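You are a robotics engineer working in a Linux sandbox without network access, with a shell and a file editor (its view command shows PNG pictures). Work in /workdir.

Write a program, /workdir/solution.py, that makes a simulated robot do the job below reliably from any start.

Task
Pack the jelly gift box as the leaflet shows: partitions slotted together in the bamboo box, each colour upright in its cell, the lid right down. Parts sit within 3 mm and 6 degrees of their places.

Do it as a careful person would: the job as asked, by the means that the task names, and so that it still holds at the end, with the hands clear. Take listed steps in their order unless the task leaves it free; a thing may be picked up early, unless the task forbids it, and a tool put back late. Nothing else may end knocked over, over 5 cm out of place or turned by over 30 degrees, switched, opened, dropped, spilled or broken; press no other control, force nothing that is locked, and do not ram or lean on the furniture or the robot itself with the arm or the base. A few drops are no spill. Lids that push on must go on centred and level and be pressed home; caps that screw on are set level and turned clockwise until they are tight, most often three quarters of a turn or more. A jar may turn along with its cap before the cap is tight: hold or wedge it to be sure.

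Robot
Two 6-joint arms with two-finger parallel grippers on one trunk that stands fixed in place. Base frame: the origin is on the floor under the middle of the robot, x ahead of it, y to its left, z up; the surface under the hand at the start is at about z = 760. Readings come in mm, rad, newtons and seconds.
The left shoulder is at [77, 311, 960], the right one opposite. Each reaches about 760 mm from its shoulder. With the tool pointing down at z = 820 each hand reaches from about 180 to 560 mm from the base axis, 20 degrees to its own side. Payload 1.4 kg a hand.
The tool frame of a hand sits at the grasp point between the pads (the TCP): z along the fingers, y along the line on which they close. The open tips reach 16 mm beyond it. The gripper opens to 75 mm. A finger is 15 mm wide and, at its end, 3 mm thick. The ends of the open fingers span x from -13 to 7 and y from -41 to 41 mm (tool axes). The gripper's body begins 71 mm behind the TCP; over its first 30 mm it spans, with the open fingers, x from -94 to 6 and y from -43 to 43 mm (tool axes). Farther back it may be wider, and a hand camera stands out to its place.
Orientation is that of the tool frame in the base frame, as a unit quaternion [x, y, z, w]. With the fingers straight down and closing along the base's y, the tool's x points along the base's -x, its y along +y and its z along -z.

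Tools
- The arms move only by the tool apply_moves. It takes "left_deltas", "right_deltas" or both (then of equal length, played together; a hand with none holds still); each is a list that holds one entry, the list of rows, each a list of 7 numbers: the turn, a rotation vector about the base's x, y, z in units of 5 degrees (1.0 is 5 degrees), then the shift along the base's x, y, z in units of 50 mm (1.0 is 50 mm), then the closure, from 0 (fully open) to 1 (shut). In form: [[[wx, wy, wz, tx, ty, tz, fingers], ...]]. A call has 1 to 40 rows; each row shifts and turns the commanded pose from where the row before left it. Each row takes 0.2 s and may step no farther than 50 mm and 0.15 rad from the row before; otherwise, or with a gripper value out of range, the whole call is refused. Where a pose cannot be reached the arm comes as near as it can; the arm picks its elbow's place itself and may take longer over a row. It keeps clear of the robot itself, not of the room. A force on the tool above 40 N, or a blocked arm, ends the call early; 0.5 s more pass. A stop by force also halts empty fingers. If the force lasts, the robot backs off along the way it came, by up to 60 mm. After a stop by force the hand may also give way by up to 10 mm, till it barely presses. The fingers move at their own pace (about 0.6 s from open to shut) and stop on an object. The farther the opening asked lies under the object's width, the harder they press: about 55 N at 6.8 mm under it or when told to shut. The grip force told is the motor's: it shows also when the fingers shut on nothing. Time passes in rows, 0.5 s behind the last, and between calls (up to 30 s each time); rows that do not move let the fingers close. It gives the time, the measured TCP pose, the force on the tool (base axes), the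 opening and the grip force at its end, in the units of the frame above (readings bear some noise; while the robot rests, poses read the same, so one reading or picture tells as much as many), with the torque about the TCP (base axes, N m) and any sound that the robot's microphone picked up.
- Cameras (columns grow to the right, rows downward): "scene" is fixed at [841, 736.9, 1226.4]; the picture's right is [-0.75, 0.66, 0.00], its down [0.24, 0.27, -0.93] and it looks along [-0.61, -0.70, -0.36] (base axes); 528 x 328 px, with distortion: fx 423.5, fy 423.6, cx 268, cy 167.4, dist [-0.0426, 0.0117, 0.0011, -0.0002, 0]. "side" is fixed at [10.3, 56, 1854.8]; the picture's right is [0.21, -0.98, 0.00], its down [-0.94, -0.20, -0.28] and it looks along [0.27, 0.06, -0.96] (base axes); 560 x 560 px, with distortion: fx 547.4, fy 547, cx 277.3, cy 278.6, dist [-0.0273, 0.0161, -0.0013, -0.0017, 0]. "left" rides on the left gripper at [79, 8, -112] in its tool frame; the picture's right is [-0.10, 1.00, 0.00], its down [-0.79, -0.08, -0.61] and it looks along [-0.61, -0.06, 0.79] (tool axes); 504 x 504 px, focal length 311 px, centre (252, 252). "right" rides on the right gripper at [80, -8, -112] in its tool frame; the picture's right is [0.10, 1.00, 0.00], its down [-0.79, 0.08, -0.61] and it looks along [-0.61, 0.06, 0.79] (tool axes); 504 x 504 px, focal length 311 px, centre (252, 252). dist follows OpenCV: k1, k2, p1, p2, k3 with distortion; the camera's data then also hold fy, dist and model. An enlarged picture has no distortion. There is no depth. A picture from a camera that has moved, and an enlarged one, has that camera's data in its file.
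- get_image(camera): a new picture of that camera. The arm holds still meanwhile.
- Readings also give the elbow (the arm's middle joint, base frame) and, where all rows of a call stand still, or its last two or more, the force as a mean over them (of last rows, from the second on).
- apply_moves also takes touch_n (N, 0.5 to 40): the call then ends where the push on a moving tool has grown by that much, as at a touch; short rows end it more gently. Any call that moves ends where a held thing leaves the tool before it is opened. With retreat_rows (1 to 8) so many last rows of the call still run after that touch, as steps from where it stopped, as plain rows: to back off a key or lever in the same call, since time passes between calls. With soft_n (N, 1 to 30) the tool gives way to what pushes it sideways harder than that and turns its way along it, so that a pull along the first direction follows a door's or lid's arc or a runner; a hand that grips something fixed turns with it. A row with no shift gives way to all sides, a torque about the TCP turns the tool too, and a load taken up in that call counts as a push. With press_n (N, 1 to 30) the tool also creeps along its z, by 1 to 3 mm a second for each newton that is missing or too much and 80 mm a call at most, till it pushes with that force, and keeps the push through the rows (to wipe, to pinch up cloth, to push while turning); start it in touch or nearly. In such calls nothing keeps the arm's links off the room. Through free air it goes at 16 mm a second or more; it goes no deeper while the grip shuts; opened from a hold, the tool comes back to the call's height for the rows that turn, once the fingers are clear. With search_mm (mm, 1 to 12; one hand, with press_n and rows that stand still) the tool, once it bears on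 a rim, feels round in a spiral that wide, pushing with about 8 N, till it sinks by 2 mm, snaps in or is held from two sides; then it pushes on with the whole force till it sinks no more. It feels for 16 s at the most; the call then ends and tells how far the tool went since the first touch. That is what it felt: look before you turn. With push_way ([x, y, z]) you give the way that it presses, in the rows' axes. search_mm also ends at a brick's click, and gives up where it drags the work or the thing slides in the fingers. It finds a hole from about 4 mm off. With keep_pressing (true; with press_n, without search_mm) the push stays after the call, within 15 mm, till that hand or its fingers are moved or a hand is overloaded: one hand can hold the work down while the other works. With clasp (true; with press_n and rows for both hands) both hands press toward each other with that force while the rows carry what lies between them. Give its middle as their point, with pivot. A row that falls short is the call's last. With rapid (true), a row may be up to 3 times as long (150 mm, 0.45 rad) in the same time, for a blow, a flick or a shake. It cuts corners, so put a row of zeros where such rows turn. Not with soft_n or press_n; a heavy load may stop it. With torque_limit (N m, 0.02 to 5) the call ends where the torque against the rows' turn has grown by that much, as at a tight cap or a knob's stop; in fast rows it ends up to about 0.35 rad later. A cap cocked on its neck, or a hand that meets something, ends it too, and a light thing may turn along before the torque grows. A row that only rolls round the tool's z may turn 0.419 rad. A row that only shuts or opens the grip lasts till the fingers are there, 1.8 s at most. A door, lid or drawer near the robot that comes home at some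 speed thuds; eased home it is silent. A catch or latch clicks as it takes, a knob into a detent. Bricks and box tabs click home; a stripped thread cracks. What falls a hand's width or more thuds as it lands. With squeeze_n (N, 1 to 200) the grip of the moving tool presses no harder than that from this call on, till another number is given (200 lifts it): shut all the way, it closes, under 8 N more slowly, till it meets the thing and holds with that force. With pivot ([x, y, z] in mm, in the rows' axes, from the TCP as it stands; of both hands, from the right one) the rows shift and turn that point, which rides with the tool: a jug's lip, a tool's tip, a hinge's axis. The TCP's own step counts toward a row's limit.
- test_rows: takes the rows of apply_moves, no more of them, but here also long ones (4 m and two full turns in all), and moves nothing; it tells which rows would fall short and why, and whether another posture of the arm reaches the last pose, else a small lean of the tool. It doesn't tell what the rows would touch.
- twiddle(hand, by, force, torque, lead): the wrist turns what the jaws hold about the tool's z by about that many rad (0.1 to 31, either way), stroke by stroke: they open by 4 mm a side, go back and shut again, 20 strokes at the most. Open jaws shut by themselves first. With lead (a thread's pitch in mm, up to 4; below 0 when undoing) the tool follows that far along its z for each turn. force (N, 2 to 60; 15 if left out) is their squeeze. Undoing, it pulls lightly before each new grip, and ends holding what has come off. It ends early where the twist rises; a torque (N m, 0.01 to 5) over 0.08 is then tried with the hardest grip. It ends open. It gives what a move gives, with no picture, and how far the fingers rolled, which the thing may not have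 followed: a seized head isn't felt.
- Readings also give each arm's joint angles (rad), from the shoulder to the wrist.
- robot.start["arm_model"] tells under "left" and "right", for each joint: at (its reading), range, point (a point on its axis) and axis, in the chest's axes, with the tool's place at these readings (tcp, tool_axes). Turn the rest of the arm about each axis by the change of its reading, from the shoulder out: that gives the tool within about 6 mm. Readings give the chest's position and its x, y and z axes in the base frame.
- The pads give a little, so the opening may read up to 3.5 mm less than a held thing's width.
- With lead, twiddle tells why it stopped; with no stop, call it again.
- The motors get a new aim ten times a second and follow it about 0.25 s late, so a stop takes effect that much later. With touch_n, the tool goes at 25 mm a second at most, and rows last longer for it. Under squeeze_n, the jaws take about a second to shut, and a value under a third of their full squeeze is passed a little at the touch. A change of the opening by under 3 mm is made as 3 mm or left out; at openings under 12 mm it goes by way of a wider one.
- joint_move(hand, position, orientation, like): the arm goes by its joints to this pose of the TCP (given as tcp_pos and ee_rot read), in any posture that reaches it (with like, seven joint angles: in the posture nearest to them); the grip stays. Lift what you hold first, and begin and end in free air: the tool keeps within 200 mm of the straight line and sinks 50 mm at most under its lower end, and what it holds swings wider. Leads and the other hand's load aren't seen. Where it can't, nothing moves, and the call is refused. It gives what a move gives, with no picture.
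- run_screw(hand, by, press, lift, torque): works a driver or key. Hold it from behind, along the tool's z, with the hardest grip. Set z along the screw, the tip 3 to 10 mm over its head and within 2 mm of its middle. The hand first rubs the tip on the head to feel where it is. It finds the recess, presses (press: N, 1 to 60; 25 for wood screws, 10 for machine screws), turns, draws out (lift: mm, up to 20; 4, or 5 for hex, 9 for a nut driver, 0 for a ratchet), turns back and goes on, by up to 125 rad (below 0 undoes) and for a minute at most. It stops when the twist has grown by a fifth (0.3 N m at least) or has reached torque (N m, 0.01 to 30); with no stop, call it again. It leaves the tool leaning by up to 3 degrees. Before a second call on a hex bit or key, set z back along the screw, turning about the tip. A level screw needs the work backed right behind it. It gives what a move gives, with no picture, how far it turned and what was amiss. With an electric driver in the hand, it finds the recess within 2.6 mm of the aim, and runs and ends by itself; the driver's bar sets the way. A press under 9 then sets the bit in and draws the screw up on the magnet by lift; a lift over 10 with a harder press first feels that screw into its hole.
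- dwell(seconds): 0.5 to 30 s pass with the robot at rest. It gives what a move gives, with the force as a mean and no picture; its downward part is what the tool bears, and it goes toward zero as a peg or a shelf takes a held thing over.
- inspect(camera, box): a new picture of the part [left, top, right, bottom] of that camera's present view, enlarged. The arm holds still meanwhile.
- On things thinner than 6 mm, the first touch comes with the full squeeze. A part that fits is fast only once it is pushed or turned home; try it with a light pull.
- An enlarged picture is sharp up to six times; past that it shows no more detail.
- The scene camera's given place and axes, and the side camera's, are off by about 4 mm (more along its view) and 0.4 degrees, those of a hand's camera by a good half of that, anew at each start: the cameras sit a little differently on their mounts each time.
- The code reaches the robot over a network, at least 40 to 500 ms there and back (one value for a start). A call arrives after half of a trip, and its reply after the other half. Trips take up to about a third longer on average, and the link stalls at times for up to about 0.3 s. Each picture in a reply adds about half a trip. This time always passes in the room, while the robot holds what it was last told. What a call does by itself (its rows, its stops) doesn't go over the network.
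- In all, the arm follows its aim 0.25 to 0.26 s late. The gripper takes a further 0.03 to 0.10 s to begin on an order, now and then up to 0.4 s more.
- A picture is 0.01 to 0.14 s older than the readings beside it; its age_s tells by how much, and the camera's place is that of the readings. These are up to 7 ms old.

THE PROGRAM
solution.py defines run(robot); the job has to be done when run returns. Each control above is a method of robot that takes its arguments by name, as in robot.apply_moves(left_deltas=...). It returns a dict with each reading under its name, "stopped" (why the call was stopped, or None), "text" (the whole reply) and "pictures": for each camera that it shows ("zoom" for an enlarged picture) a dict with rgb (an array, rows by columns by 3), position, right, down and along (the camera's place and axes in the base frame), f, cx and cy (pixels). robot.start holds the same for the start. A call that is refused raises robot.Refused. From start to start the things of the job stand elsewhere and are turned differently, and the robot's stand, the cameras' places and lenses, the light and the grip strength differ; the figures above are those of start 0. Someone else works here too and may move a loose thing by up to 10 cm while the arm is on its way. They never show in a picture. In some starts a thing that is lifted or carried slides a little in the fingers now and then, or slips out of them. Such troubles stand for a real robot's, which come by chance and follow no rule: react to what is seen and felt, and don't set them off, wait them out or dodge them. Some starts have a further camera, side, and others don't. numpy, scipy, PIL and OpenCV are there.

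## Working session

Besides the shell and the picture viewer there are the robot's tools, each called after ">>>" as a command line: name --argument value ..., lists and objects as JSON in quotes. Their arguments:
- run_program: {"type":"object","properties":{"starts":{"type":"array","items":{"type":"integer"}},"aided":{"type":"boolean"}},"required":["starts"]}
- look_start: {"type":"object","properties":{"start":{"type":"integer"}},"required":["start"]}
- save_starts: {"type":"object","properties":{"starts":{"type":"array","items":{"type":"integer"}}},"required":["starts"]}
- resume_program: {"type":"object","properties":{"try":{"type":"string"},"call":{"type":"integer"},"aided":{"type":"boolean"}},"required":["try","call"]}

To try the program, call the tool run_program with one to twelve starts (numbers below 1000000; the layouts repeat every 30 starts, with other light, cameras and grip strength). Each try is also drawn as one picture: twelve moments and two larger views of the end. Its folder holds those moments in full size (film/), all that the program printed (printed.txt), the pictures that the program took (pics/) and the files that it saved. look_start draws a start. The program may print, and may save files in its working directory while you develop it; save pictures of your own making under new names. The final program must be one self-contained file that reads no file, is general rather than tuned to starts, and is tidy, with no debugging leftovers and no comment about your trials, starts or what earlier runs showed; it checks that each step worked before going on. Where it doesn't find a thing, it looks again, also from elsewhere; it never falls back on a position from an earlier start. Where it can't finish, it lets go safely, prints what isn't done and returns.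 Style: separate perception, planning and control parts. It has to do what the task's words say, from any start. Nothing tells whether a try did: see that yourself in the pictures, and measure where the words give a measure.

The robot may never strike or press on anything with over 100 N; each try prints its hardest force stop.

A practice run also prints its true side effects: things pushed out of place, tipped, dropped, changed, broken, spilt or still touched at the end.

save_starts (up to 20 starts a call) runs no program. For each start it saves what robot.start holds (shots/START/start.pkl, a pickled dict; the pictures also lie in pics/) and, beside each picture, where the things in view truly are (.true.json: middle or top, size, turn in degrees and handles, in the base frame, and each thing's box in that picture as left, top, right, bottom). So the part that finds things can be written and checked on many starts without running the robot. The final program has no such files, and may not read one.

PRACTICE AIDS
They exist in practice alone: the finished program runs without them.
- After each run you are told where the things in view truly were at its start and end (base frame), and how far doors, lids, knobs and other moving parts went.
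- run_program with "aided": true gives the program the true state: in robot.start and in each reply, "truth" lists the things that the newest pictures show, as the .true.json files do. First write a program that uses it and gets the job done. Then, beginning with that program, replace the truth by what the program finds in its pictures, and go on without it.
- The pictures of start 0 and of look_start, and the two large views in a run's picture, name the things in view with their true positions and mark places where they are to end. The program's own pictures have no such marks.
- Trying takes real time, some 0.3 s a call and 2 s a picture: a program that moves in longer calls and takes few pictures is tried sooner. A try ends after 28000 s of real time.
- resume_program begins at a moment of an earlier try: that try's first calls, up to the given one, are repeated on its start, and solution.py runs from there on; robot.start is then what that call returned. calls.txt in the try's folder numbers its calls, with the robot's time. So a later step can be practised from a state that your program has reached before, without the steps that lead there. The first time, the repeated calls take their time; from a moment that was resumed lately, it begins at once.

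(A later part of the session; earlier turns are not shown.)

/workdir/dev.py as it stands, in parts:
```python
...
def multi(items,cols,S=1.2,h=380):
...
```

```bash
cd /workdir && python rep.py 31 | cut -c1-1000; cut -c1-140 runs/031_start2/log.txt | head -48; tail -22 runs/031_start15/log.txt | cut -c1-140 | grep -v "^left\|^right\|^chest"
```

```text
start2 39 pics cal66:5.10 cal66:4.85 cal66:5.50 <Stopped: looks at box do not agree>
     moved: #007 clear lid [-32. -19.   0.]
start11 155 pics cal66:1.18 [box pinched 6.6] cal66:1.58 |lon 0.1/0.5 |sho 0.3/0.9 |sho 0.1/0.4 |sho 0.1/0.9 |red 165.1/0.1 |red1 1.4/0.1 |pur 157.4/0.1 |pur1 1.4/0.1 |gre (slid [-2.1 -0.  -0.  -0.   0.3 -0. ]) 118.0/0.1 |gre1 0.6/0.1 |ora 105.8/0.1 |ora1 0.7/0.1 |ora 75.3/0.1 |ora1 0.7/0.2 |gre 0.6/0.1 |pur 0.8/0.2 |red 2.1/0.1 |red 1.3/0.1 |pur 0.8/0.1 |gre 0.2/0.0 |ora 0.4/0.1 |ora 0.5/0.1 |gre 0.5/0.1 |pur 0.8/0.2 |red 2.1/0.1 |lid 1.3/0.7
     moved: #015 bamboo box [-46.  -4.   0.]
start15 159 pics cal66:0.82 [box pinched 6.4] cal66:1.09 |lon <long is held up> |lon1 <long does not come to rest over its seat> |lon2 <long is held up> |lon3 0.2/1.1 |sho <short is not seen in hand> |sho1 <short is held up> |sho2 0.3/0.7 |sho 0.1/0.4 |sho 0.2/0.9 |red (slid [ 2.9 -1.1  1.5  0.3 -3.5 -0. ]) 0.7/0.1 |pur (slid [-2.1 -0.1 -0.   0.   0.   0. ]) 0.5/0.1 |gre (slid [ 1.6  0.1  0.6  0.1 -3.7 -0. ]) 0.7/0.2 |ora 1.9/0.2 |ora (slid [ 1.2 -1.   0.4  0.2 -2.1 -0. ]) 0.2/0.1 |gre 0.4/0.2 |pur 1.4/0.2 |red 1.3/0.2 |red 0.9/0.1 |pur 0.7/0.1 |gre 0.8/0.1 |ora 1.8/0.1 |ora 0.4/0.2 |gre 0.4/0.1 |pur 1.5/0.3 |red 1.3/0.1 |lid <STOP stopped in row 4 (right hand): held thing left tool; co> <right arm stopped: stopped in row 4 (right hand): held thing>
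     moved: #015 bamboo box [-130.   -6.    0.]
start16 155 pics cal66:0.89 [box pinched 6.6] cal66:1.00 |lon 0.1/0.9 |sho 0.1/0.5 |sho 0.1/0.4 |sho 0.1/0.6 |red 164.6/0.0 |red1 0.8/0.2 |pur 156.7/0.1 |pur1 0.7/0.2 |gre 116.4/0.1 |gre1 1.1/0.1 |ora 104.4/0.1 |ora1 0.9/0.1 |ora (slid [ 2.6 -0.9  0.   0.   0.   0. ]) 73.4/0.1 |ora1 1.0/0.0 |gre 0.9/0.1 |pur 1.0/0.1 |red 1.4/0.1 |red 1.4/0.1 |pur 0.5/0.1 |gre 1.6/0.1 |ora 0.9/0.1 |ora 1.1/0.1 |gre 0.9/0.1 |pur 1.0/0.2 |red 1.4/0.2 |lid 0.9/1.1
     moved: #015 bamboo box [-50.   8.   0.]
start17 133 pics cal66:0.80 [box pinched 6.6] cal66:0.91 |lon 0.1/1.1 |sho <short is not seen in hand> |sho1 0.2/0.6 |sho 0.1/0.7 |sho 0.1/0.5 |red 1.6/0.1 |pur 1.4/0.2 |gre 1.5/0.1 |ora 1.5/0.1 |ora 1.5/0.1 |gre 0.6/0.1 |pur 0.8/0.1 |red 1.5/0.1 |red 1.6/0.1 |pur 1.3/0.0 |gre 1.4/0.1 |ora 1.5/0.1 |ora 1.5/0.1 |gre 0.7/0.1 |pur 0.8/0.1 |red 1.5/0.1 |lid <lid is not where it was> |lid1 1.4/1.1
     moved: #015 bamboo box [-123.    8.    0.]; #126 clear lid [-21.  22.   0.]
start35 146 pics cal65:0.84 [box pinched 6.4] cal66:1.24 |lon 0.1/1.2 |sho 0.2/1.2 |sho 0.1/0.4 |sho 0.1/0.3 |red 163.9/0.0 |red1 0.9/0.2 |pur <purple cup is not where it was> |pur1 155.4/0.0 |pur2 0.1/0.1 |gre 117.2/0.0 |gre1 1.2/0.2 |ora 0.6/0.2 |ora 1.5/0.1 |gre 1.9/0.1 |pur 1.0/0.0 |red 0.9/0.1 |red 0.7/0.1 |pur 0.2/0.1 |gre 1.2/0.1 |ora 0.6/0.2 |ora 1.6/0.1 |gre 2.0/0.1 |pur 1.0/0.1 |red 0.9/0.0 |lid 0.5/2.1
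     moved: #014 bamboo box [-156.    5.    0.]
    #0 BOX [ 415.3 -102.1  759.8    0.9   -4.   -85.8] 1.00 132 err [20.3  8.6  0.2] yaw -90.0 tilt 0 
    #1 BOX [408.3 -97.3 766.2   0.2  -5.2 -86.5] 0.97 151 err [13.1 13.7  6.6] yaw -90.0 tilt 0 
    #2 BOX [ 408.4 -110.4  752.6   -1.5   -5.8  -86.7] 0.98 183 err [13.   0.9 -7. ] yaw -90.0 tilt 0 
    #3 BOX [407.6 -96.7 762.4   0.8  -2.8 -85.9] 1.00 202 err [12.9 14.1  2.9] yaw -90.0 tilt 0 
    #4 BOX [ 404.9 -108.6  753.1   -0.2   -3.9  -85.8] 1.00 248 err [ 9.9  2.5 -6.4] yaw -90.0 tilt 0 
    #5 BOX [398.8 -94.4 767.6   0.6  -1.8 -86.6] 0.87 200 err [ 4.3 16.4  8. ] yaw -90.0 tilt 0 
    #6 BOX [ 401.1 -104.6  762.6   -0.5   -3.8  -86.5] 1.00 152 err [6.2 6.5 3. ] yaw -90.0 tilt 0 
    #7 BOX [ 394.6 -119.1  761.6    0.4   -0.7  -86.7] 0.97 241 err [ 0.4 -8.2  2.1] yaw -90.0 tilt 0 
    #8 BOX [ 390.8 -129.1  768.5   -3.1   -2.1  -85.6] 1.00 152 err [ -3.7 -17.3   9. ] yaw -90.0 tilt 0 
    #9 BOX [ 398.1 -122.9  770.7   -1.5   -0.3  -85.8] 0.92 239 err [  4.1 -11.5  11.2] yaw -90.0 tilt 0 
    #10 BOX [ 404.7 -143.   772.2   -2.3   -5.3  -84.5] 0.69 151 err [  9.4 -31.5  12.7] yaw -90.0 tilt 0 
    #11 BOX [ 403.  -125.1  764.    -0.8   -1.9  -85.7] 1.00 216 err [  8.5 -13.9   4.4] yaw -90.0 tilt 0 
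    #12 BOX [ 402.9 -128.5  772.4   -2.6   -2.6  -85.5] 0.99 204 err [  8.3 -16.9  12.8] yaw -90.0 tilt 0 
calibrated 6 6 [ 382.3 -109.2  759.     0.     0.   -89.9] 5.10
    #13 BOX [ 410.8 -102.9  760.7   -0.3   -3.9  -86. ] 1.00 208 err [15.8  8.1  1.1] yaw -90.0 tilt 0 
    #14 BOX [408.2 -96.3 766.5   0.2  -5.1 -86.4] 0.99 156 err [13.  14.7  6.9] yaw -90.0 tilt 0 
    #15 BOX [ 408.3 -110.2  753.    -1.4   -5.7  -86.7] 0.97 185 err [12.9  1.2 -6.5] yaw -90.0 tilt 0 
    #16 BOX [407.4 -96.3 762.5   0.7  -2.8 -85.9] 1.00 204 err [12.7 14.6  3. ] yaw -90.0 tilt 0 
    #17 BOX [ 404.9 -108.3  753.3   -0.2   -4.   -85.8] 1.00 248 err [ 9.9  2.8 -6.3] yaw -90.0 tilt 0 
    #18 BOX [398.4 -93.8 767.8   0.7  -1.9 -86.6] 0.92 211 err [ 3.9 17.1  8.3] yaw -90.0 tilt 0 
    #19 BOX [ 400.6 -104.   763.    -0.4   -3.8  -86.5] 1.00 155 err [5.8 7.1 3.4] yaw -90.0 tilt 0 
    #20 BOX [ 394.4 -119.1  761.4    0.3   -0.5  -86.7] 0.98 243 err [ 0.3 -8.1  1.9] yaw -90.0 tilt 0 
    #21 BOX [ 390.3 -128.7  769.1   -3.    -2.1  -85.6] 1.00 152 err [ -4.2 -17.    9.6] yaw -90.0 tilt 0 
    #22 BOX [ 398.  -124.2  770.7   -1.3   -0.5  -85.8] 0.91 237 err [  3.9 -12.9  11.1] yaw -90.0 tilt 0 
    #23 BOX [ 404.4 -142.5  772.    -2.3   -5.1  -84.5] 0.69 154 err [  9.2 -31.   12.4] yaw -90.0 tilt 0 
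    #24 BOX [ 403.  -125.   764.4   -0.8   -1.9  -85.7] 1.00 236 err [  8.6 -13.8   4.9] yaw -90.0 tilt 0 
    #25 BOX [ 402.7 -128.6  772.2   -2.7   -2.7  -85.6] 0.99 217 err [  8.1 -17.   12.7] yaw -90.0 tilt 0 
calibrated 6 6 [ 382.  -109.6  759.     0.     0.   -89.9] 4.85
    #26 BOX [ 410.8 -102.3  761.    -0.2   -3.8  -86. ] 1.00 212 err [15.9  8.8  1.5] yaw -90.0 tilt 0 
    #27 BOX [408.3 -96.2 766.9   0.2  -5.1 -86.5] 0.96 152 err [13.1 14.7  7.3] yaw -90.0 tilt 0 
    #28 BOX [ 408.7 -110.1  752.9   -1.4   -5.7  -86.7] 0.97 181 err [13.3  1.2 -6.6] yaw -90.0 tilt 0 
    #29 BOX [407.  -96.4 762.6   0.6  -2.7 -85.9] 1.00 203 err [12.4 14.4  3.1] yaw -90.0 tilt 0 
    #30 BOX [ 404.6 -108.3  753.2   -0.2   -3.9  -85.8] 1.00 248 err [ 9.7  2.7 -6.3] yaw -90.0 tilt 0 
    #31 BOX [398.6 -93.8 767.6   0.6  -1.8 -86.6] 0.81 187 err [ 4.1 17.1  8.1] yaw -90.0 tilt 0 
    #32 BOX [ 400.7 -104.1  763.1   -0.4   -3.8  -86.5] 1.00 157 err [5.8 7.  3.6] yaw -90.0 tilt 0 
    #33 BOX [ 394.2 -119.2  761.6    0.3   -0.5  -86.7] 0.98 240 err [ 0.  -8.2  2.1] yaw -90.0 tilt 0 
    #34 BOX [ 390.6 -128.3  768.8   -3.    -2.1  -85.6] 1.00 152 err [ -3.8 -16.6   9.3] yaw -90.0 tilt 0 
    #35 BOX [ 398.  -122.8  771.    -1.5   -0.4  -85.8] 0.92 240 err [  3.9 -11.4  11.5] yaw -90.0 tilt 0 
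    #36 BOX [ 405.4 -143.5  771.    -2.7   -6.1  -85.1] 0.64 141 err [  9.9 -31.8  11.4] yaw -90.0 tilt 0 
    #37 BOX [ 402.7 -124.6  764.4   -0.7   -1.9  -85.7] 1.00 235 err [  8.3 -13.4   4.9] yaw -90.0 tilt 0 
    #38 BOX [ 402.6 -128.4  772.4   -2.6   -2.7  -85.5] 1.00 229 err [  8.  -16.8  12.9] yaw -90.0 tilt 0 
calibrated 6 6 [ 381.7 -109.4  759.     0.     0.   -90. ] 5.50
PRINT Stopped: the looks at the box do not agree
PRINT STOP stopped in row 4 (right hand): the held thing left the tool; the commanded pose is now the measured one time_s: 1229.0
stopped in row 4 (right hand): the held thing left the tool; the commanded pose is now the measured one
PRINT Trying again: the right arm stopped: stopped in row 4 (right hand): the held thing left the tool; the commanded pose is now the measur
```

```bash
cd /workdir && grep -n "===== lid" -A14 runs/031_start15/log.txt | cut -c1-150; grep -n "===== long" -A64 runs/031_start15/log.txt | cut -c1-130 | grep -v "BOX\|held moved"; python - <<'E'
from dev import *
multi([(31,2,10),(29,2,10),(31,15,156),(31,15,157),(31,15,158),(31,15,35)],3,1.25)
E
```

```text
723:===== lid 0
724-    #157 LID [ 587.9 -238.1  763.2   -0.6    0.7   -5. ] 0.80 63 err [ 7.3 16.2 -2.3] yaw -7.0 tilt 0 
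725-    #158 LID [ 588.1 -238.6  761.4   -0.7    0.7   -5. ] 0.77 60 err [ 7.5 15.8 -4.1] yaw -7.0 tilt 0 
726-stroke 1.0 [ 0.9 -0.2  1.7  3.2  1.6  3.2]
727-at grip [-0.  -0.  -1.2] lean 0
728-gripped 19.6 [ 0.2 -0.3  3. ]
729-PRINT STOP stopped in row 4 (right hand): the held thing left the tool; the commanded pose is now the measured one time_s: 1229.0
730-left_tcp_pos: [299.5, 391.7, 956.3]
731-left_ee_rot: [0.118, 0.99, -0.014, 0.08]
732-left_contact_force: [0.9, -0.3, -0.6]
733-left_moment: [-0.01, -0.05, 0.02]
734-left_gripper_width: 46.0
735-left_finger_force: 0.0
736-left_joint angles: [-0.333, -0.038, 0.0, 1.941, 1.107, 1.477, -0.565]
737-left_elbow: [69.1, 303.0, 1224.1]
46:===== long partition 0
47-    #29 LONG [ 427.4 -195.6  766.2    0.    -0.   -87.6] 1.00 84 err [3.4 9.4 0.2] yaw -90.0 tilt 0 ['0.80', '0.81']
48-    #30 LONG [ 426.9 -193.5  766.4    0.    -0.    92.3] 0.98 56 err [ 2.9 11.5  0.4] yaw -90.0 tilt 0 ['0.30', '0.90']
49-stroke 0.5 [ 0.2  0.4  0.4 -3.5 -3.1  0. ]
50-at grip [ 0.6 -0.   0.8] lean 0
51-gripped 1.8 [-0.2  0.2  1.6]
52-    #31 LONG [377.7  73.4 842.7  -2.2  -0.1  92.1] 0.95 21 err [-3.3 12.8  4.7] yaw -90.0 tilt 3 ['0.85']
55-line up 14.2 [ 0.1 -0.7 77.8  0.   2.1 -0.3]
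56-stroke 1.6 [-0.4 -0.1  0.7  1.   3.6  7.4]
57-stroke 1.4 [ 0.1  1.2  0.5  3.9 -1.7  1.7]
58-stroke 0.7 [-0.4 -0.4 -0.3 -4.6  1.1 -1.2]
59-    #32 LONG [376.7  71.6 796.2  -2.3  -0.   92.5] 0.95 21 err [-4.3 13.1  4.2] yaw -90.0 tilt 3 ['0.73']
62-line up 0.9 [-1.9 -0.4 31.5  0.1  2.3  0.1]
63-lowered [ 0.1 -0.2 -1.2 -1.  -2.9 -2.2] [ 0.  -0.1  0.8]
64-lowered [  0.8   2.   -1.    6.1 -10.1  -0.8] [ -8.1 -10.3   0.2]
65-lowered [ 1.   0.8 -8.6 10.3 10.2 -7.9] [4.8 7.1 4.4]
66-PRINT Trying again: the long partition is held up
67:===== long partition 1
68-    #33 LONG [377.   70.6 838.6  -2.5  -0.   92.1] 0.95 21 err [-3.  13.   5.5] yaw -90.0 tilt 6 ['0.92']
71-line up 13.2 [-5.1  0.1 73.7  0.   2.5 -0.1]
72-stroke 1.9 [ 1.3  0.   2.5 -1.3 -3.7 -3. ]
73-stroke 0.8 [ 0.   0.5  1.1  2.9  0.6 -1.4]
74-    #34 LONG [376.7  73.4 795.   -2.6   0.1  92.4] 0.95 21 err [-4.2 13.9  4.9] yaw -90.0 tilt 6 ['0.90']
77-line up 1.5 [-2.6 -0.3 29.9  0.1  2.7  0.1]
78-stroke 1.8 [ 1.2  0.5  2.   5.8 -7.1  3.7]
79-stroke 2.8 [-0.9 -2.  -2.6 -9.9  5.6 -0.6]
80-stroke 1.5 [ 0.7 -0.   0.9 -1.3 -2.6 -4.9]
81-stroke 1.3 [-0.8  0.5  1.   0.   4.5 -4.7]
82-    #35 LONG [376.5  73.8 795.2  -2.4  -0.1  92.5] 0.95 21 err [-4.5 14.2  5.2] yaw -90.0 tilt 6 ['0.87']
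85-line up 1.3 [-2.3 -0.1 30.3 -0.1  2.4  0.2]
86-stroke 1.7 [-0.   1.4  0.3  4.2 -0.3  4. ]
87-stroke 1.4 [-0.1 -0.9 -1.4 -7.1  2.5  1. ]
88-stroke 1.0 [ 0.7 -0.1  0.3  4.2 -0.2 -1.7]
89-stroke 2.4 [ 1.1  1.7  2.7  7.1 -3.   1.1]
90-    #36 LONG [374.7  72.1 793.2  -2.9   0.3  92.3] 0.95 21 err [-4.3 13.7  5.2] yaw -90.0 tilt 6 ['0.88']
93-line up 3.2 [-3.7  1.7 28.3  0.4  2.8 -0. ]
94-stroke 1.5 [-0.9 -0.8 -1.5 -5.  -3.2  1.2]
95-stroke 0.7 [-0.2  0.1 -1.2 -5.1  2.6 -4.3]
96-    #37 LONG [375.5  74.4 797.5  -2.2  -0.   92.6] 0.95 21 err [-4.5 13.8  5.5] yaw -90.0 tilt 6 ['0.90']
99-line up 1.6 [-1.6  0.9 32.6  0.1  2.2  0.3]
100-stroke 0.9 [ 0.4  0.4  0.5  4.1 -0.4  5.1]
101-    #38 LONG [376.   73.5 795.5  -2.7   0.1  92. ] 0.95 21 err [-4.  14.   5.5] yaw -90.0 tilt 6 ['0.88']
104-line up 1.8 [-2.5  0.7 30.6  0.2  2.7 -0.3]
105-stroke 0.9 [ 0.9 -0.2 -0.7  2.5  3.5 -1. ]
106-stroke 1.1 [ 0.8 -0.3  0.8 -4.6 -0.7 -1.2]
107-stroke 0.8 [-0.8  0.4  0.1  2.6 -4.9  0.3]
108-PRINT Trying again: the long partition does not come to rest over its seat
109:===== long partition 2
110-    #39 LONG [375.8  73.9 840.   -2.8  -0.   92.5] 0.95 21 err [-3.2 12.5  5.9] yaw -90.0 tilt 6 ['0.90']
113-line up 13.1 [-0.3  1.2 74.3  0.1  2.9  0.2]
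114-stroke 1.5 [-1.   0.4 -2.3 -5.6  3.8  0.8]
115-stroke 2.6 [ 1.9  0.4  0.2  2.9  1.1 -4.7]
116-stroke 1.5 [-0.3  1.   0.9  0.1 -2.   6.4]
117-stroke 1.1 [ 0.4 -0.3 -0.7 -5.6  3.9 -4.8]
118-    #40 LONG [375.8  72.  796.   -2.5  -0.1  92.6] 0.95 21 err [-4.2 13.5  6. ] yaw -90.0 tilt 6 ['0.89']
121-line up 1.6 [-2.2  0.8 30.7  0.   2.5  0.3]
122-stroke 1.2 [-1.1 -0.1 -1.1 -3.2 -4.5  1.2]
123-stroke 0.7 [ 0.3 -0.5 -0.9  2.4  1.   1.4]
124-    #41 LONG [375.9  72.3 797.4  -2.6  -0.   92.3] 0.95 21 err [-4.1 13.8  5.4] yaw -90.0 tilt 6 ['0.92']
127-line up 0.9 [-1.9  0.4 32.4  0.1  2.6 -0. ]
128-lowered [ 0.6 -0.8 -0.1  4.   0.   0. ] [5.5 4.7 1.7]
129-lowered [ 1.   2.1  0.5  9.7 -5.7  1.4] [-8.3 -9.3 -0.4]
130-lowered [ 0.5  0.9 -6.1 16.7 14.3 -2.7] [5. 7. 3.]
131-PRINT Trying again: the long partition is held up
132:===== long partition 3
133-    #42 LONG [376.1  74.3 838.6  -2.7   0.1  92.3] 1.00 22 err [-3.8 12.8  6.6] yaw -90.0 tilt 7 ['0.87']
136-line up 12.9 [-3.6  0.8 73.6  0.2  2.6  0. ]
137-stroke 1.0 [ 0.3  0.1  2.7  0.2 -3.1  2.6]
138-stroke 0.6 [ 0.4  0.2  1.5  0.1  2.6 -0.1]
139-    #43 LONG [375.8  75.9 794.5  -2.6  -0.1  92.3] 1.00 22 err [-4.2 14.4  5.5] yaw -90.0 tilt 7 ['0.91']
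142-line up 1.8 [-2.9  0.3 29.5 -0.   2.6 -0. ]
143-stroke 2.7 [ 0.3 -1.4 -6.3 -5.7  1.9 -2.1]
144-stroke 0.9 [ 0.5  0.  -1.2 -0.1 -0.8 -2.1]
145-    #44 LONG [375.3  76.7 797.2  -2.4   0.1  92.8] 0.95 21 err [-3.7 13.1  4.2] yaw -90.0 tilt 4 ['0.86']
148-line up 2.2 [-2.1  1.1 32.4  0.2  2.4  0.4]
149-stroke 1.1 [-0.2  0.4  2.4  2.2  1.1  2.7]
150-stroke 1.2 [-0.3  0.3  2.8 -0.7  3.9  2.7]
151-stroke 1.1 [-0.7 -0.   2.7  2.2 -1.6 -0.2]
152-stroke 2.2 [ 1.3  0.9 -0.6  6.5 -3.  -2.9]
153-    #45 LONG [374.3  75.8 796.4  -2.8   0.3  92.6] 0.95 21 err [-4.6 13.3  3.4] yaw -90.0 tilt 4 ['0.92']
156-line up 2.7 [-3.1  1.7 31.4  0.4  2.8  0.1]
157-stroke 1.2 [-0.2 -1.2  1.   0.6  0.3 -1.4]
158-stroke 1.0 [0.4 0.8 0.2 2.  1.7 0.1]
159-stroke 0.7 [ 0.  -0.5 -0.4 -5.1  3.1 -1.4]
160-    #46 LONG [375.6  77.2 796.4  -2.1   0.   92.6] 0.95 21 err [-4.4 13.6  3.4] yaw -90.0 tilt 3 ['0.92']
163-line up 0.9 [-1.8  0.4 31.2  0.   2.1  0.2]
164-lowered [ 0.5 -0.2  1.4  3.5  2.9  6.5] [0.4 0.4 2.5]
165-lowered [-0.5  2.3  0.5  9.3 -2.7  6.5] [-5.8 -6.4 -1.2]
166-lowered [-0.4  1.4  0.4 16.5 -2.3  1.5] [ 2.1  3.5 -0.9]
167-lowered [-0.5  1.  -6.8  5.2 -2.  -4.3] [3.6 4.7 5.9]
169-    #47 LONG [378.2  78.3 766.1  -0.4  -0.1 -87.6] 1.00 84 err [-2.8 12.4  1.1] yaw -90.0 tilt 0 
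170-seated 0.2 1.1 [ 0.  -0.   0.2  0.3 -0.5  0. ]
171-===== short partition 0
172-    #48 SHORT [ 393.1 -195.3  766.     0.    -0.   -87.6] 1.00 50 err [3.1 9.7 0. ] yaw -90.0 tilt 0 ['0.73', '0.77']
173-    #48 SHORT [ 359.6 -196.7  766.2    0.    -0.   -87.6] 1.00 50 err [3.6 7.3 0.2] yaw -90.0 tilt 0 ['0.71', '0.62']
174-    #48 SHORT [ 326.1 -198.1  766.2    0.    -0.   -87.7] 1.00 50 err [4.1 5.9 0.2] yaw -90.0 tilt 0 ['0.74', '0.68']
175-    #49 SHORT [ 392.7 -196.6  766.     0.    -0.    92.2] 0.78 32 err [2.7 8.4 0. ] yaw -90.0 tilt 0 ['0.92']
176-stroke 0.7 [ 0.5 -0.5  0.8 -6.7 -4.5 -1.8]
177-at grip [-0.5 -0.7  0.4] lean 0
178-gripped 2.0 [-0.3 -0.6  0.8]
179-    #50 SHORT [376.1 130.6 842.2  -0.4   5.4   2.2] 0.00 0 err [-7.8 12.7  6.2] yaw 180.0 tilt 6 ['0.96']
180-    #50 SHORT [376.2 130.6 842.2  -0.4   5.4   2.2] 0.00 0 err [-7.8 12.7  6.2] yaw 180.0 tilt 6 ['0.95']
181-PRINT Trying again: the short partition is not seen in the hand
182-===== short partition 1
183-    #51 SHORT [375.2 130.  839.6  -0.6   5.1   2.2] 0.00 0 err [-6.8 13.1  6.6] yaw 180.0 tilt 6 ['0.96']
184-    #51 SHORT [375.3 130.  839.6  -0.6   5.1   2.2] 0.00 0 err [-6.8 13.1  6.6] yaw 180.0 tilt 6 ['0.95']
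187-line up 12.3 [-1.4 -0.6 72.3 -0.7  5.  -0.3]
188-stroke 0.4 [-0.   0.1  0.9  3.   4.   0.7]
189-    #52 SHORT [375.7 130.4 797.6  -0.1   4.7   2.5] 0.00 0 err [-8.4 13.4  5.6] yaw -180.0 tilt 5 ['0.66']
190-    #52 SHORT [375.6 130.4 797.6  -0.1   4.7   2.5] 0.00 0 err [-8.5 13.4  5.6] yaw -180.0 tilt 5 ['0.66']
193-line up 1.7 [ 0.4 -0.5 30.6 -0.1  4.4  0. ]
194-stroke 1.7 [ 1.3  0.6  1.3  1.9 -3.7  2.4]
195-stroke 1.9 [-1.4 -0.3 -3.2 -9.3  0.5 -4. ]
196-stroke 1.7 [ 0.4 -1.5 -0.4 -3.7  0.2 -0.7]
```

View /workdir/v/a.png

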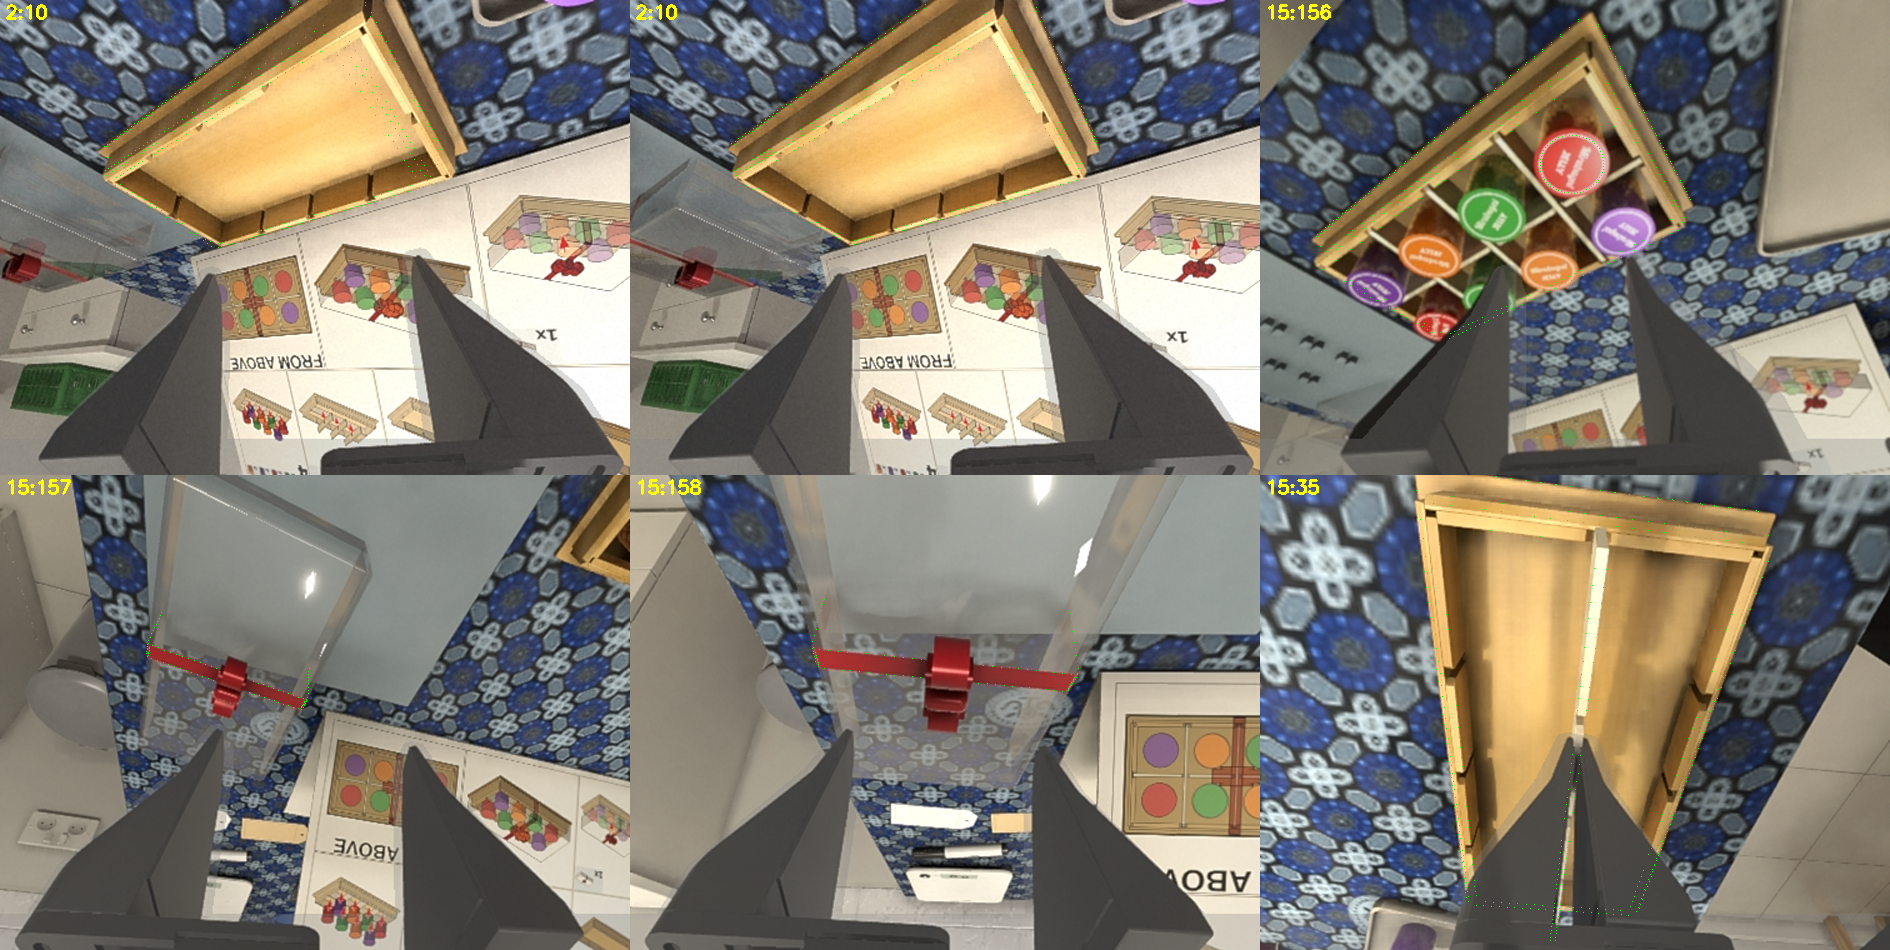

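```bash
cd /workdir && wc -l parts/*.py && cat build.py ed.py && cat parts/1_geometry.py parts/2_shapes.py
```

```text
  139 parts/1_geometry.py
  162 parts/2_shapes.py
  389 parts/3_perception.py
  246 parts/4_planning.py
  172 parts/5_control.py
  413 parts/6_job.py
 1521 total
import glob,sys,re
# build.py [final | job file]
final='final' in sys.argv
parts=sorted(glob.glob('parts/[0-9]*.py'))
extra=[a for a in sys.argv[1:] if a.endswith('.py')]
src=''.join(open(p).read() for p in parts)
if final: src=''.join(l for l in src.splitlines(True) if '#DEV' not in l)
else: src+=open('devhooks.py').read()+''.join(open(p).read() for p in extra)
compile(src,'solution.py','exec'); open('solution.py','w').write(src); print(len(src.splitlines()),'lines')
def sub(f,a,b,n=1):
    f='/workdir/parts/'+{1:'1_geometry',2:'2_shapes',3:'3_perception',4:'4_planning',5:'5_control',6:'6_job'}[f]+'.py' if isinstance(f,int) else f
    s=open(f).read(); assert s.count(a)>=1,(f,a); assert n==0 or s.count(a)==1,('many',a); open(f,'w').write(s.replace(a,b))
"""Packs the jelly gift box: partitions, then cups by colour, then the lid.

Lengths are in mm and angles in radians, unless a name says degrees. A pose is a 4x4 matrix.
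The parts of this file: geometry, shapes, perception, planning, control, and the job itself.
"""
from dataclasses import dataclass
from functools import cache
from itertools import islice

import cv2
import numpy as np
from numpy.linalg import inv, norm
from scipy.optimize import least_squares
from scipy.spatial import ConvexHull
from scipy.spatial.transform import Rotation

DEG = np.pi / 180
TABLE = 760.0


class Trouble(Exception):
    """A step did not come out as planned."""


# ======================================================================================
# Geometry
# ======================================================================================

def frame(rotation=np.eye(3), origin=(0, 0, 0)):
    pose = np.eye(4)
    pose[:3, :3], pose[:3, 3] = rotation, origin
    return pose


def turn(vector):
    return cv2.Rodrigues(np.asarray(vector, float))[0]


def flat(x, y, z, yaw=0.0):
    """A pose that is turned about the vertical only."""
    return frame(turn([0, 0, yaw]), (x, y, z))


def nudge(step):
    """The pose of a shift (first three numbers) and a rotation vector (last three)."""
    return frame(turn(step[3:]), step[:3])


def raised(pose, height):
    return flat(0, 0, height) @ pose


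def at_height(pose, z):
    return raised(pose, z - pose[2, 3])


def carry(pose, points):
    return np.asarray(points, float) @ pose[:3, :3].T + pose[:3, 3]


def gap(goal, start):
    """The shift and the rotation vector that lead from start to goal, in their common frame."""
    rotation = cv2.Rodrigues(goal[:3, :3] @ start[:3, :3].T)[0].ravel()
    return np.concatenate([goal[:3, 3] - start[:3, 3], rotation])


def between(start, goal, part):
    step = gap(goal, start) * part
    return frame(turn(step[3:]) @ start[:3, :3], start[:3, 3] + step[:3])


def wrap(angle, period=2 * np.pi):
    return (angle + period / 2) % period - period / 2


def yaw_of(pose):
    return np.arctan2(pose[1, 0], pose[0, 0])


def tilt_of(pose):
    return np.arccos(np.clip(pose[2, 2], -1, 1))


def levelled(pose):
    return flat(*pose[:3, 3], yaw_of(pose))


def unit(vectors):
    return vectors / (norm(vectors, axis=-1, keepdims=True) + 1e-12)


def hand_pose(point, yaw=0.0, pitch=0.0):
    """Fingers down. At yaw 0 they close along y, with the camera on the -x side; a positive
    pitch swings their tips away from that side."""
    return frame(turn([0, 0, yaw]) @ turn([0, np.pi - pitch, 0]), point)


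class Chain:
    """The kinematics of one arm."""

    JOINTS = [0, 1, 3, 4, 5, 6]
    ELBOW, LEAST_BEND = 2, 0.52         # a straighter arm strays from its readings

    def __init__(self, start, side):
        model, chest = start["arm_model"][side], np.array(start["chest position"])
        self.zero = np.array(model["at"])[self.JOINTS]
        self.limits = np.array(model["range"])[self.JOINTS]
        self.limits[self.ELBOW, 0] = self.LEAST_BEND
        self.points = np.array(model["point"])[self.JOINTS] + chest
        self.axes = unit(np.array(model["axis"])[self.JOINTS])
        axes = Rotation.from_matrix(np.array(model["tool_axes"]).T).as_matrix()
        self.tool = frame(axes, model["tcp"] + chest)

    def links(self, joints):
        """The tool's pose, and each joint's axis and a point on it."""
        rotation, shift, axes, points = np.eye(3), np.zeros(3), [], []
        for axis, point, angle in zip(self.axes, self.points, joints - self.zero):
            axes.append(rotation @ axis)
            points.append(rotation @ point + shift)
            rotation = rotation @ turn(axis * angle)
            shift = points[-1] - rotation @ point
        return frame(rotation, shift) @ self.tool, np.array(axes), np.array(points)

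    def pose(self, joints):
        return self.links(joints)[0]

    def solve(self, goal, joints):
        """The joints for a pose, searched from the given ones, and how far they miss it."""
        scale = np.array([1, 1, 1, 200, 200, 200.0])
        for _ in range(25):
            pose, axes, points = self.links(joints)
            error = gap(goal, pose) * scale
            miss = norm(error)
            if miss < 0.01:
                break
            slope = np.c_[np.cross(axes, pose[:3, 3] - points), axes] * scale
            step = np.linalg.solve(slope @ slope.T + (0.01 + 2 * miss) * np.eye(6), slope @ error)
            joints = np.clip(joints + step * min(1, 0.4 / np.abs(step).max()), *self.limits.T)
        return joints, miss


# ======================================================================================
# Shapes: what the things look like. Each has its origin in the middle of its foot.
# ======================================================================================

FLOOR = 5.0             # the box's floor, over its foot
RIM = 27.0
PITCH = 52.0            # from cell to cell
CUP_HEIGHT = 38.0
STRIP_HEIGHT = 22.0
LID_HEIGHT = 45.3
BOARD = TABLE + 6
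TRAY = TABLE + 4

# How an edge shows: only against the background; also as a crease; as the border of a
# coloured face; as a thin bright line; as any strong change of colour.
OUTLINE, CREASE, BORDER, LINE, STEP = range(5)


def block(x, y, z):
    return np.array([[a, b, c] for a in x for b in y for c in z], float)


def circle(radius, z, count):
    angle = np.arange(count) * 2 * np.pi / count
    return np.c_[radius * np.cos(angle), radius * np.sin(angle), np.full(count, z)]


def segment(kind, start, end, inward=(0, 0, 0), spacing=4.0):
    """Samples of a straight edge, as rows of kind, point, direction and the face's side."""
    start, end = np.array(start, float), np.array(end, float)
    count = max(1, int(norm(end - start) / spacing))
    return [np.r_[kind, start + (end - start) * (i + 0.5) / count, unit(end - start), inward]
            for i in range(count)]


def hoop(kind, radius, z, count):
    return [np.r_[kind, p, -p[1] / radius, p[0] / radius, 0, 0, 0, 0] for p in circle(radius, z, count)]


class Shape:
    """Convex solids that hide what is behind them, and edges to look for in a picture."""

    def __init__(self, solids, edges, outline=None, face=None, proof=(0.65, 6)):
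        self.solids, self.edges = solids, np.array(edges)
        self.outline, self.face = outline, face     # the colour channels in which the edges show
        self.proof = proof                          # the share and the number of samples that a fit needs
        self.corners = np.vstack(solids)
        planes = [np.unique(ConvexHull(solid).equations.round(5), axis=0) for solid in solids]
        most = max(map(len, planes))
        self.planes = np.array([np.resize(p, (most, 4)) for p in planes])
        self.kind, (self.points, self.along, self.inward) = self.edges[:, 0], np.hsplit(self.edges[:, 1:], 3)

    def joined(self, other, pose):
        """This shape with another one fixed to it."""
        spin = frame(pose[:3, :3])
        edges = np.c_[other.kind, carry(pose, other.points), carry(spin, other.along), carry(spin, other.inward)]
        solids = self.solids + [carry(pose, solid) for solid in other.solids]
        return Shape(solids, np.vstack([self.edges, edges]), self.outline, other.face, self.proof)

    def hides(self, eye, points, grown=-0.02):
        """Which points are out of the eye's sight (all in this shape's frame)."""
        normals = self.planes[..., :3].reshape(-1, 3).T
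        size = (len(points),) + self.planes.shape[:2]
        room = grown - self.planes[..., 3] - (points @ normals).reshape(size)
        rate = (unit(eye - points) @ normals).reshape(size)
        rate[np.abs(rate) < 1e-9] = 1e-9
        enter = np.where(rate < 0, room / rate, 0.3).max(2)
        leave = np.where(rate > 0, room / rate, 1e9).min(2)
        return (np.maximum(enter, 0.3) < leave).any(1)


def box_shape():
    """A flange, four walls, and liners that leave grooves between them."""
    flange, outer, inner = (115, 63), (109.6, 57.6), (102.5, 50.5)
    solids, edges = [block((-115, 115), (-63, 63), (2.3, 4.7))], []
    for axis, grooves in ((0, [-PITCH, 0, PITCH]), (1, [0])):
        for sign in (1, -1):
            def at(along, out, z):
                return [along, sign * out, z] if axis == 0 else [sign * out, along, z]

            wall, face = outer[1 - axis], inner[1 - axis]
            profile = [(face + 3.2, 5.4), (wall, 5.4), (wall, 24.1), (wall - 2, RIM), (face + 3.2, RIM)]
            solids.append([at(a, out, z) for a in (1 - outer[axis], outer[axis] - 1) for out, z in profile])
            for size, inset, z in ((flange, 0, 4.7), (flange, 0, 2.3), (outer, 0, 24.1), (outer, 2, RIM)):
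                half, out = size[axis] - 4, size[1 - axis] - inset
                edges += segment(OUTLINE, at(-half, out, z), at(half, out, z), spacing=5)
            cuts = [-inner[axis] - 2] + grooves + [inner[axis] + 2]
            for left, right in zip(cuts, cuts[1:]):
                a, b = left + 2, right - 2
                bevel_a, bevel_b = 2 * (left in grooves), 2 * (right in grooves)
                profile = [(a, 5.4), (b, 5.4), (b, RIM - bevel_b), (b - bevel_b, RIM),
                           (a + bevel_a, RIM), (a, RIM - bevel_a)]
                solids.append([at(u, out, z) for out in (face, face + 3.2) for u, z in profile])
                edges += segment(CREASE, at(a + 3, face, RIM), at(b - 3, face, RIM), spacing=5)
    return Shape([np.array(s, float) for s in solids], edges, outline="wood", proof=(0.6, 40))


def strip_shape(length, slots):
    """A partition. Its top face, broken by the slots that open upward, is the brightest part."""
    half, top, low = length / 2, STRIP_HEIGHT, 10.7
    solids, edges = [block((-half, half), (-1.5, 1.5), (0, low))], []
    cuts = [-half - 2] + slots + [half + 2]
    for left, right in zip(cuts, cuts[1:]):
        a, b = left + 2, right - 2
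        profile = [(a, low if left in slots else 0), (a, top - (3 if left in slots else 2)), (a + 2, top),
                   (b - 2, top), (b, top - (3 if right in slots else 2)), (b, low if right in slots else 0)]
        solids.append(np.array([[x, y, z] for x, z in profile for y in (-1.5, 1.5)]))
        for side in (-1, 1):
            edges += segment(BORDER, (a + 3, 1.5 * side, top), (b - 3, 1.5 * side, top), (0, -side, 0))
    return Shape(solids, edges, face="pale")


def cup_shape(edges, proof):
    solids = [np.vstack([circle(14.5, 0, 16), circle(16, 36, 16)]),
              np.vstack([circle(17.5, 36.5, 16), circle(17.5, CUP_HEIGHT, 16)])]
    return Shape(solids, edges, face="white", proof=proof)


def lid_shape():
    """The lid is clear: only its ribbon and its bow show, and hide what is behind them."""
    solids, edges = [block((-24, 24), (-10, 10), (LID_HEIGHT, 67))], []
    for end in (-1, 1):
        profile = [(10 * end, LID_HEIGHT), (60.5 * end, LID_HEIGHT), (62.3 * end, LID_HEIGHT - 2), (62.3 * end, 1)]
        for a, b in zip(profile, profile[1:]):
            solids.append(np.array([[x, y - end * t, z - t / 2] for x in (-5.9, 5.9) for y, z in (a, b)
                                    for t in (0, 0.3)]))
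            edges += segment(OUTLINE, (-4.5, *b), (4.5, *b), spacing=1.5)
            for x in (-5.9, 5.9):
                edges += segment(OUTLINE, (x, *a), (x, *b))
    return Shape(solids, edges, outline="red", proof=(0.5, 20))


BOX, LID = box_shape(), lid_shape()
CUP = cup_shape(hoop(LINE, 15.3, CUP_HEIGHT, 60), (0.65, 12))       # known by the ring printed on its top
SHINY_CUP = cup_shape(hoop(STEP, 17.7, CUP_HEIGHT, 60), (0.8, 12))  # known by its rim, when glare hides the ring
LONG, SHORT = strip_shape(211, [-PITCH, 0, PITCH]), strip_shape(107, [])


@dataclass(eq=False)
class Thing:
    name: str
    shape: Shape
    pose: np.ndarray = None     # where it was last seen
    seat: np.ndarray = None     # where it belongs, in the box's frame
    colour: str = None
    stop: np.ndarray = None     # where in the box it is, or is being taken to

    def covers(self, point, margin):
        """Whether a point lies over this thing's footprint."""
        return (np.abs(carry(inv(self.pose), point)[:2]) < self.shape.corners[:, :2].max(0) + margin).all()


def packing_list():
    """The leaflet's steps. Seen from above, the box's x runs along its rows from left to right."""
    rows = {PITCH / 2: ("purple", "orange", "green", "red"), -PITCH / 2: ("red", "green", "orange", "purple")}
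    parts = [Thing("long partition", LONG, seat=flat(0, 0, FLOOR))]
    parts += [Thing("short partition", SHORT, seat=flat(x, 0, FLOOR, np.pi / 2)) for x in (-PITCH, 0, PITCH)]
    parts += [Thing(row[i] + " cup", CUP, seat=flat((i - 1.5) * PITCH, y, FLOOR), colour=row[i])
              for i in (3, 2, 1, 0) for y, row in rows.items()]
    return parts + [Thing("lid", LID, seat=flat(0, 0, FLOOR))]
```

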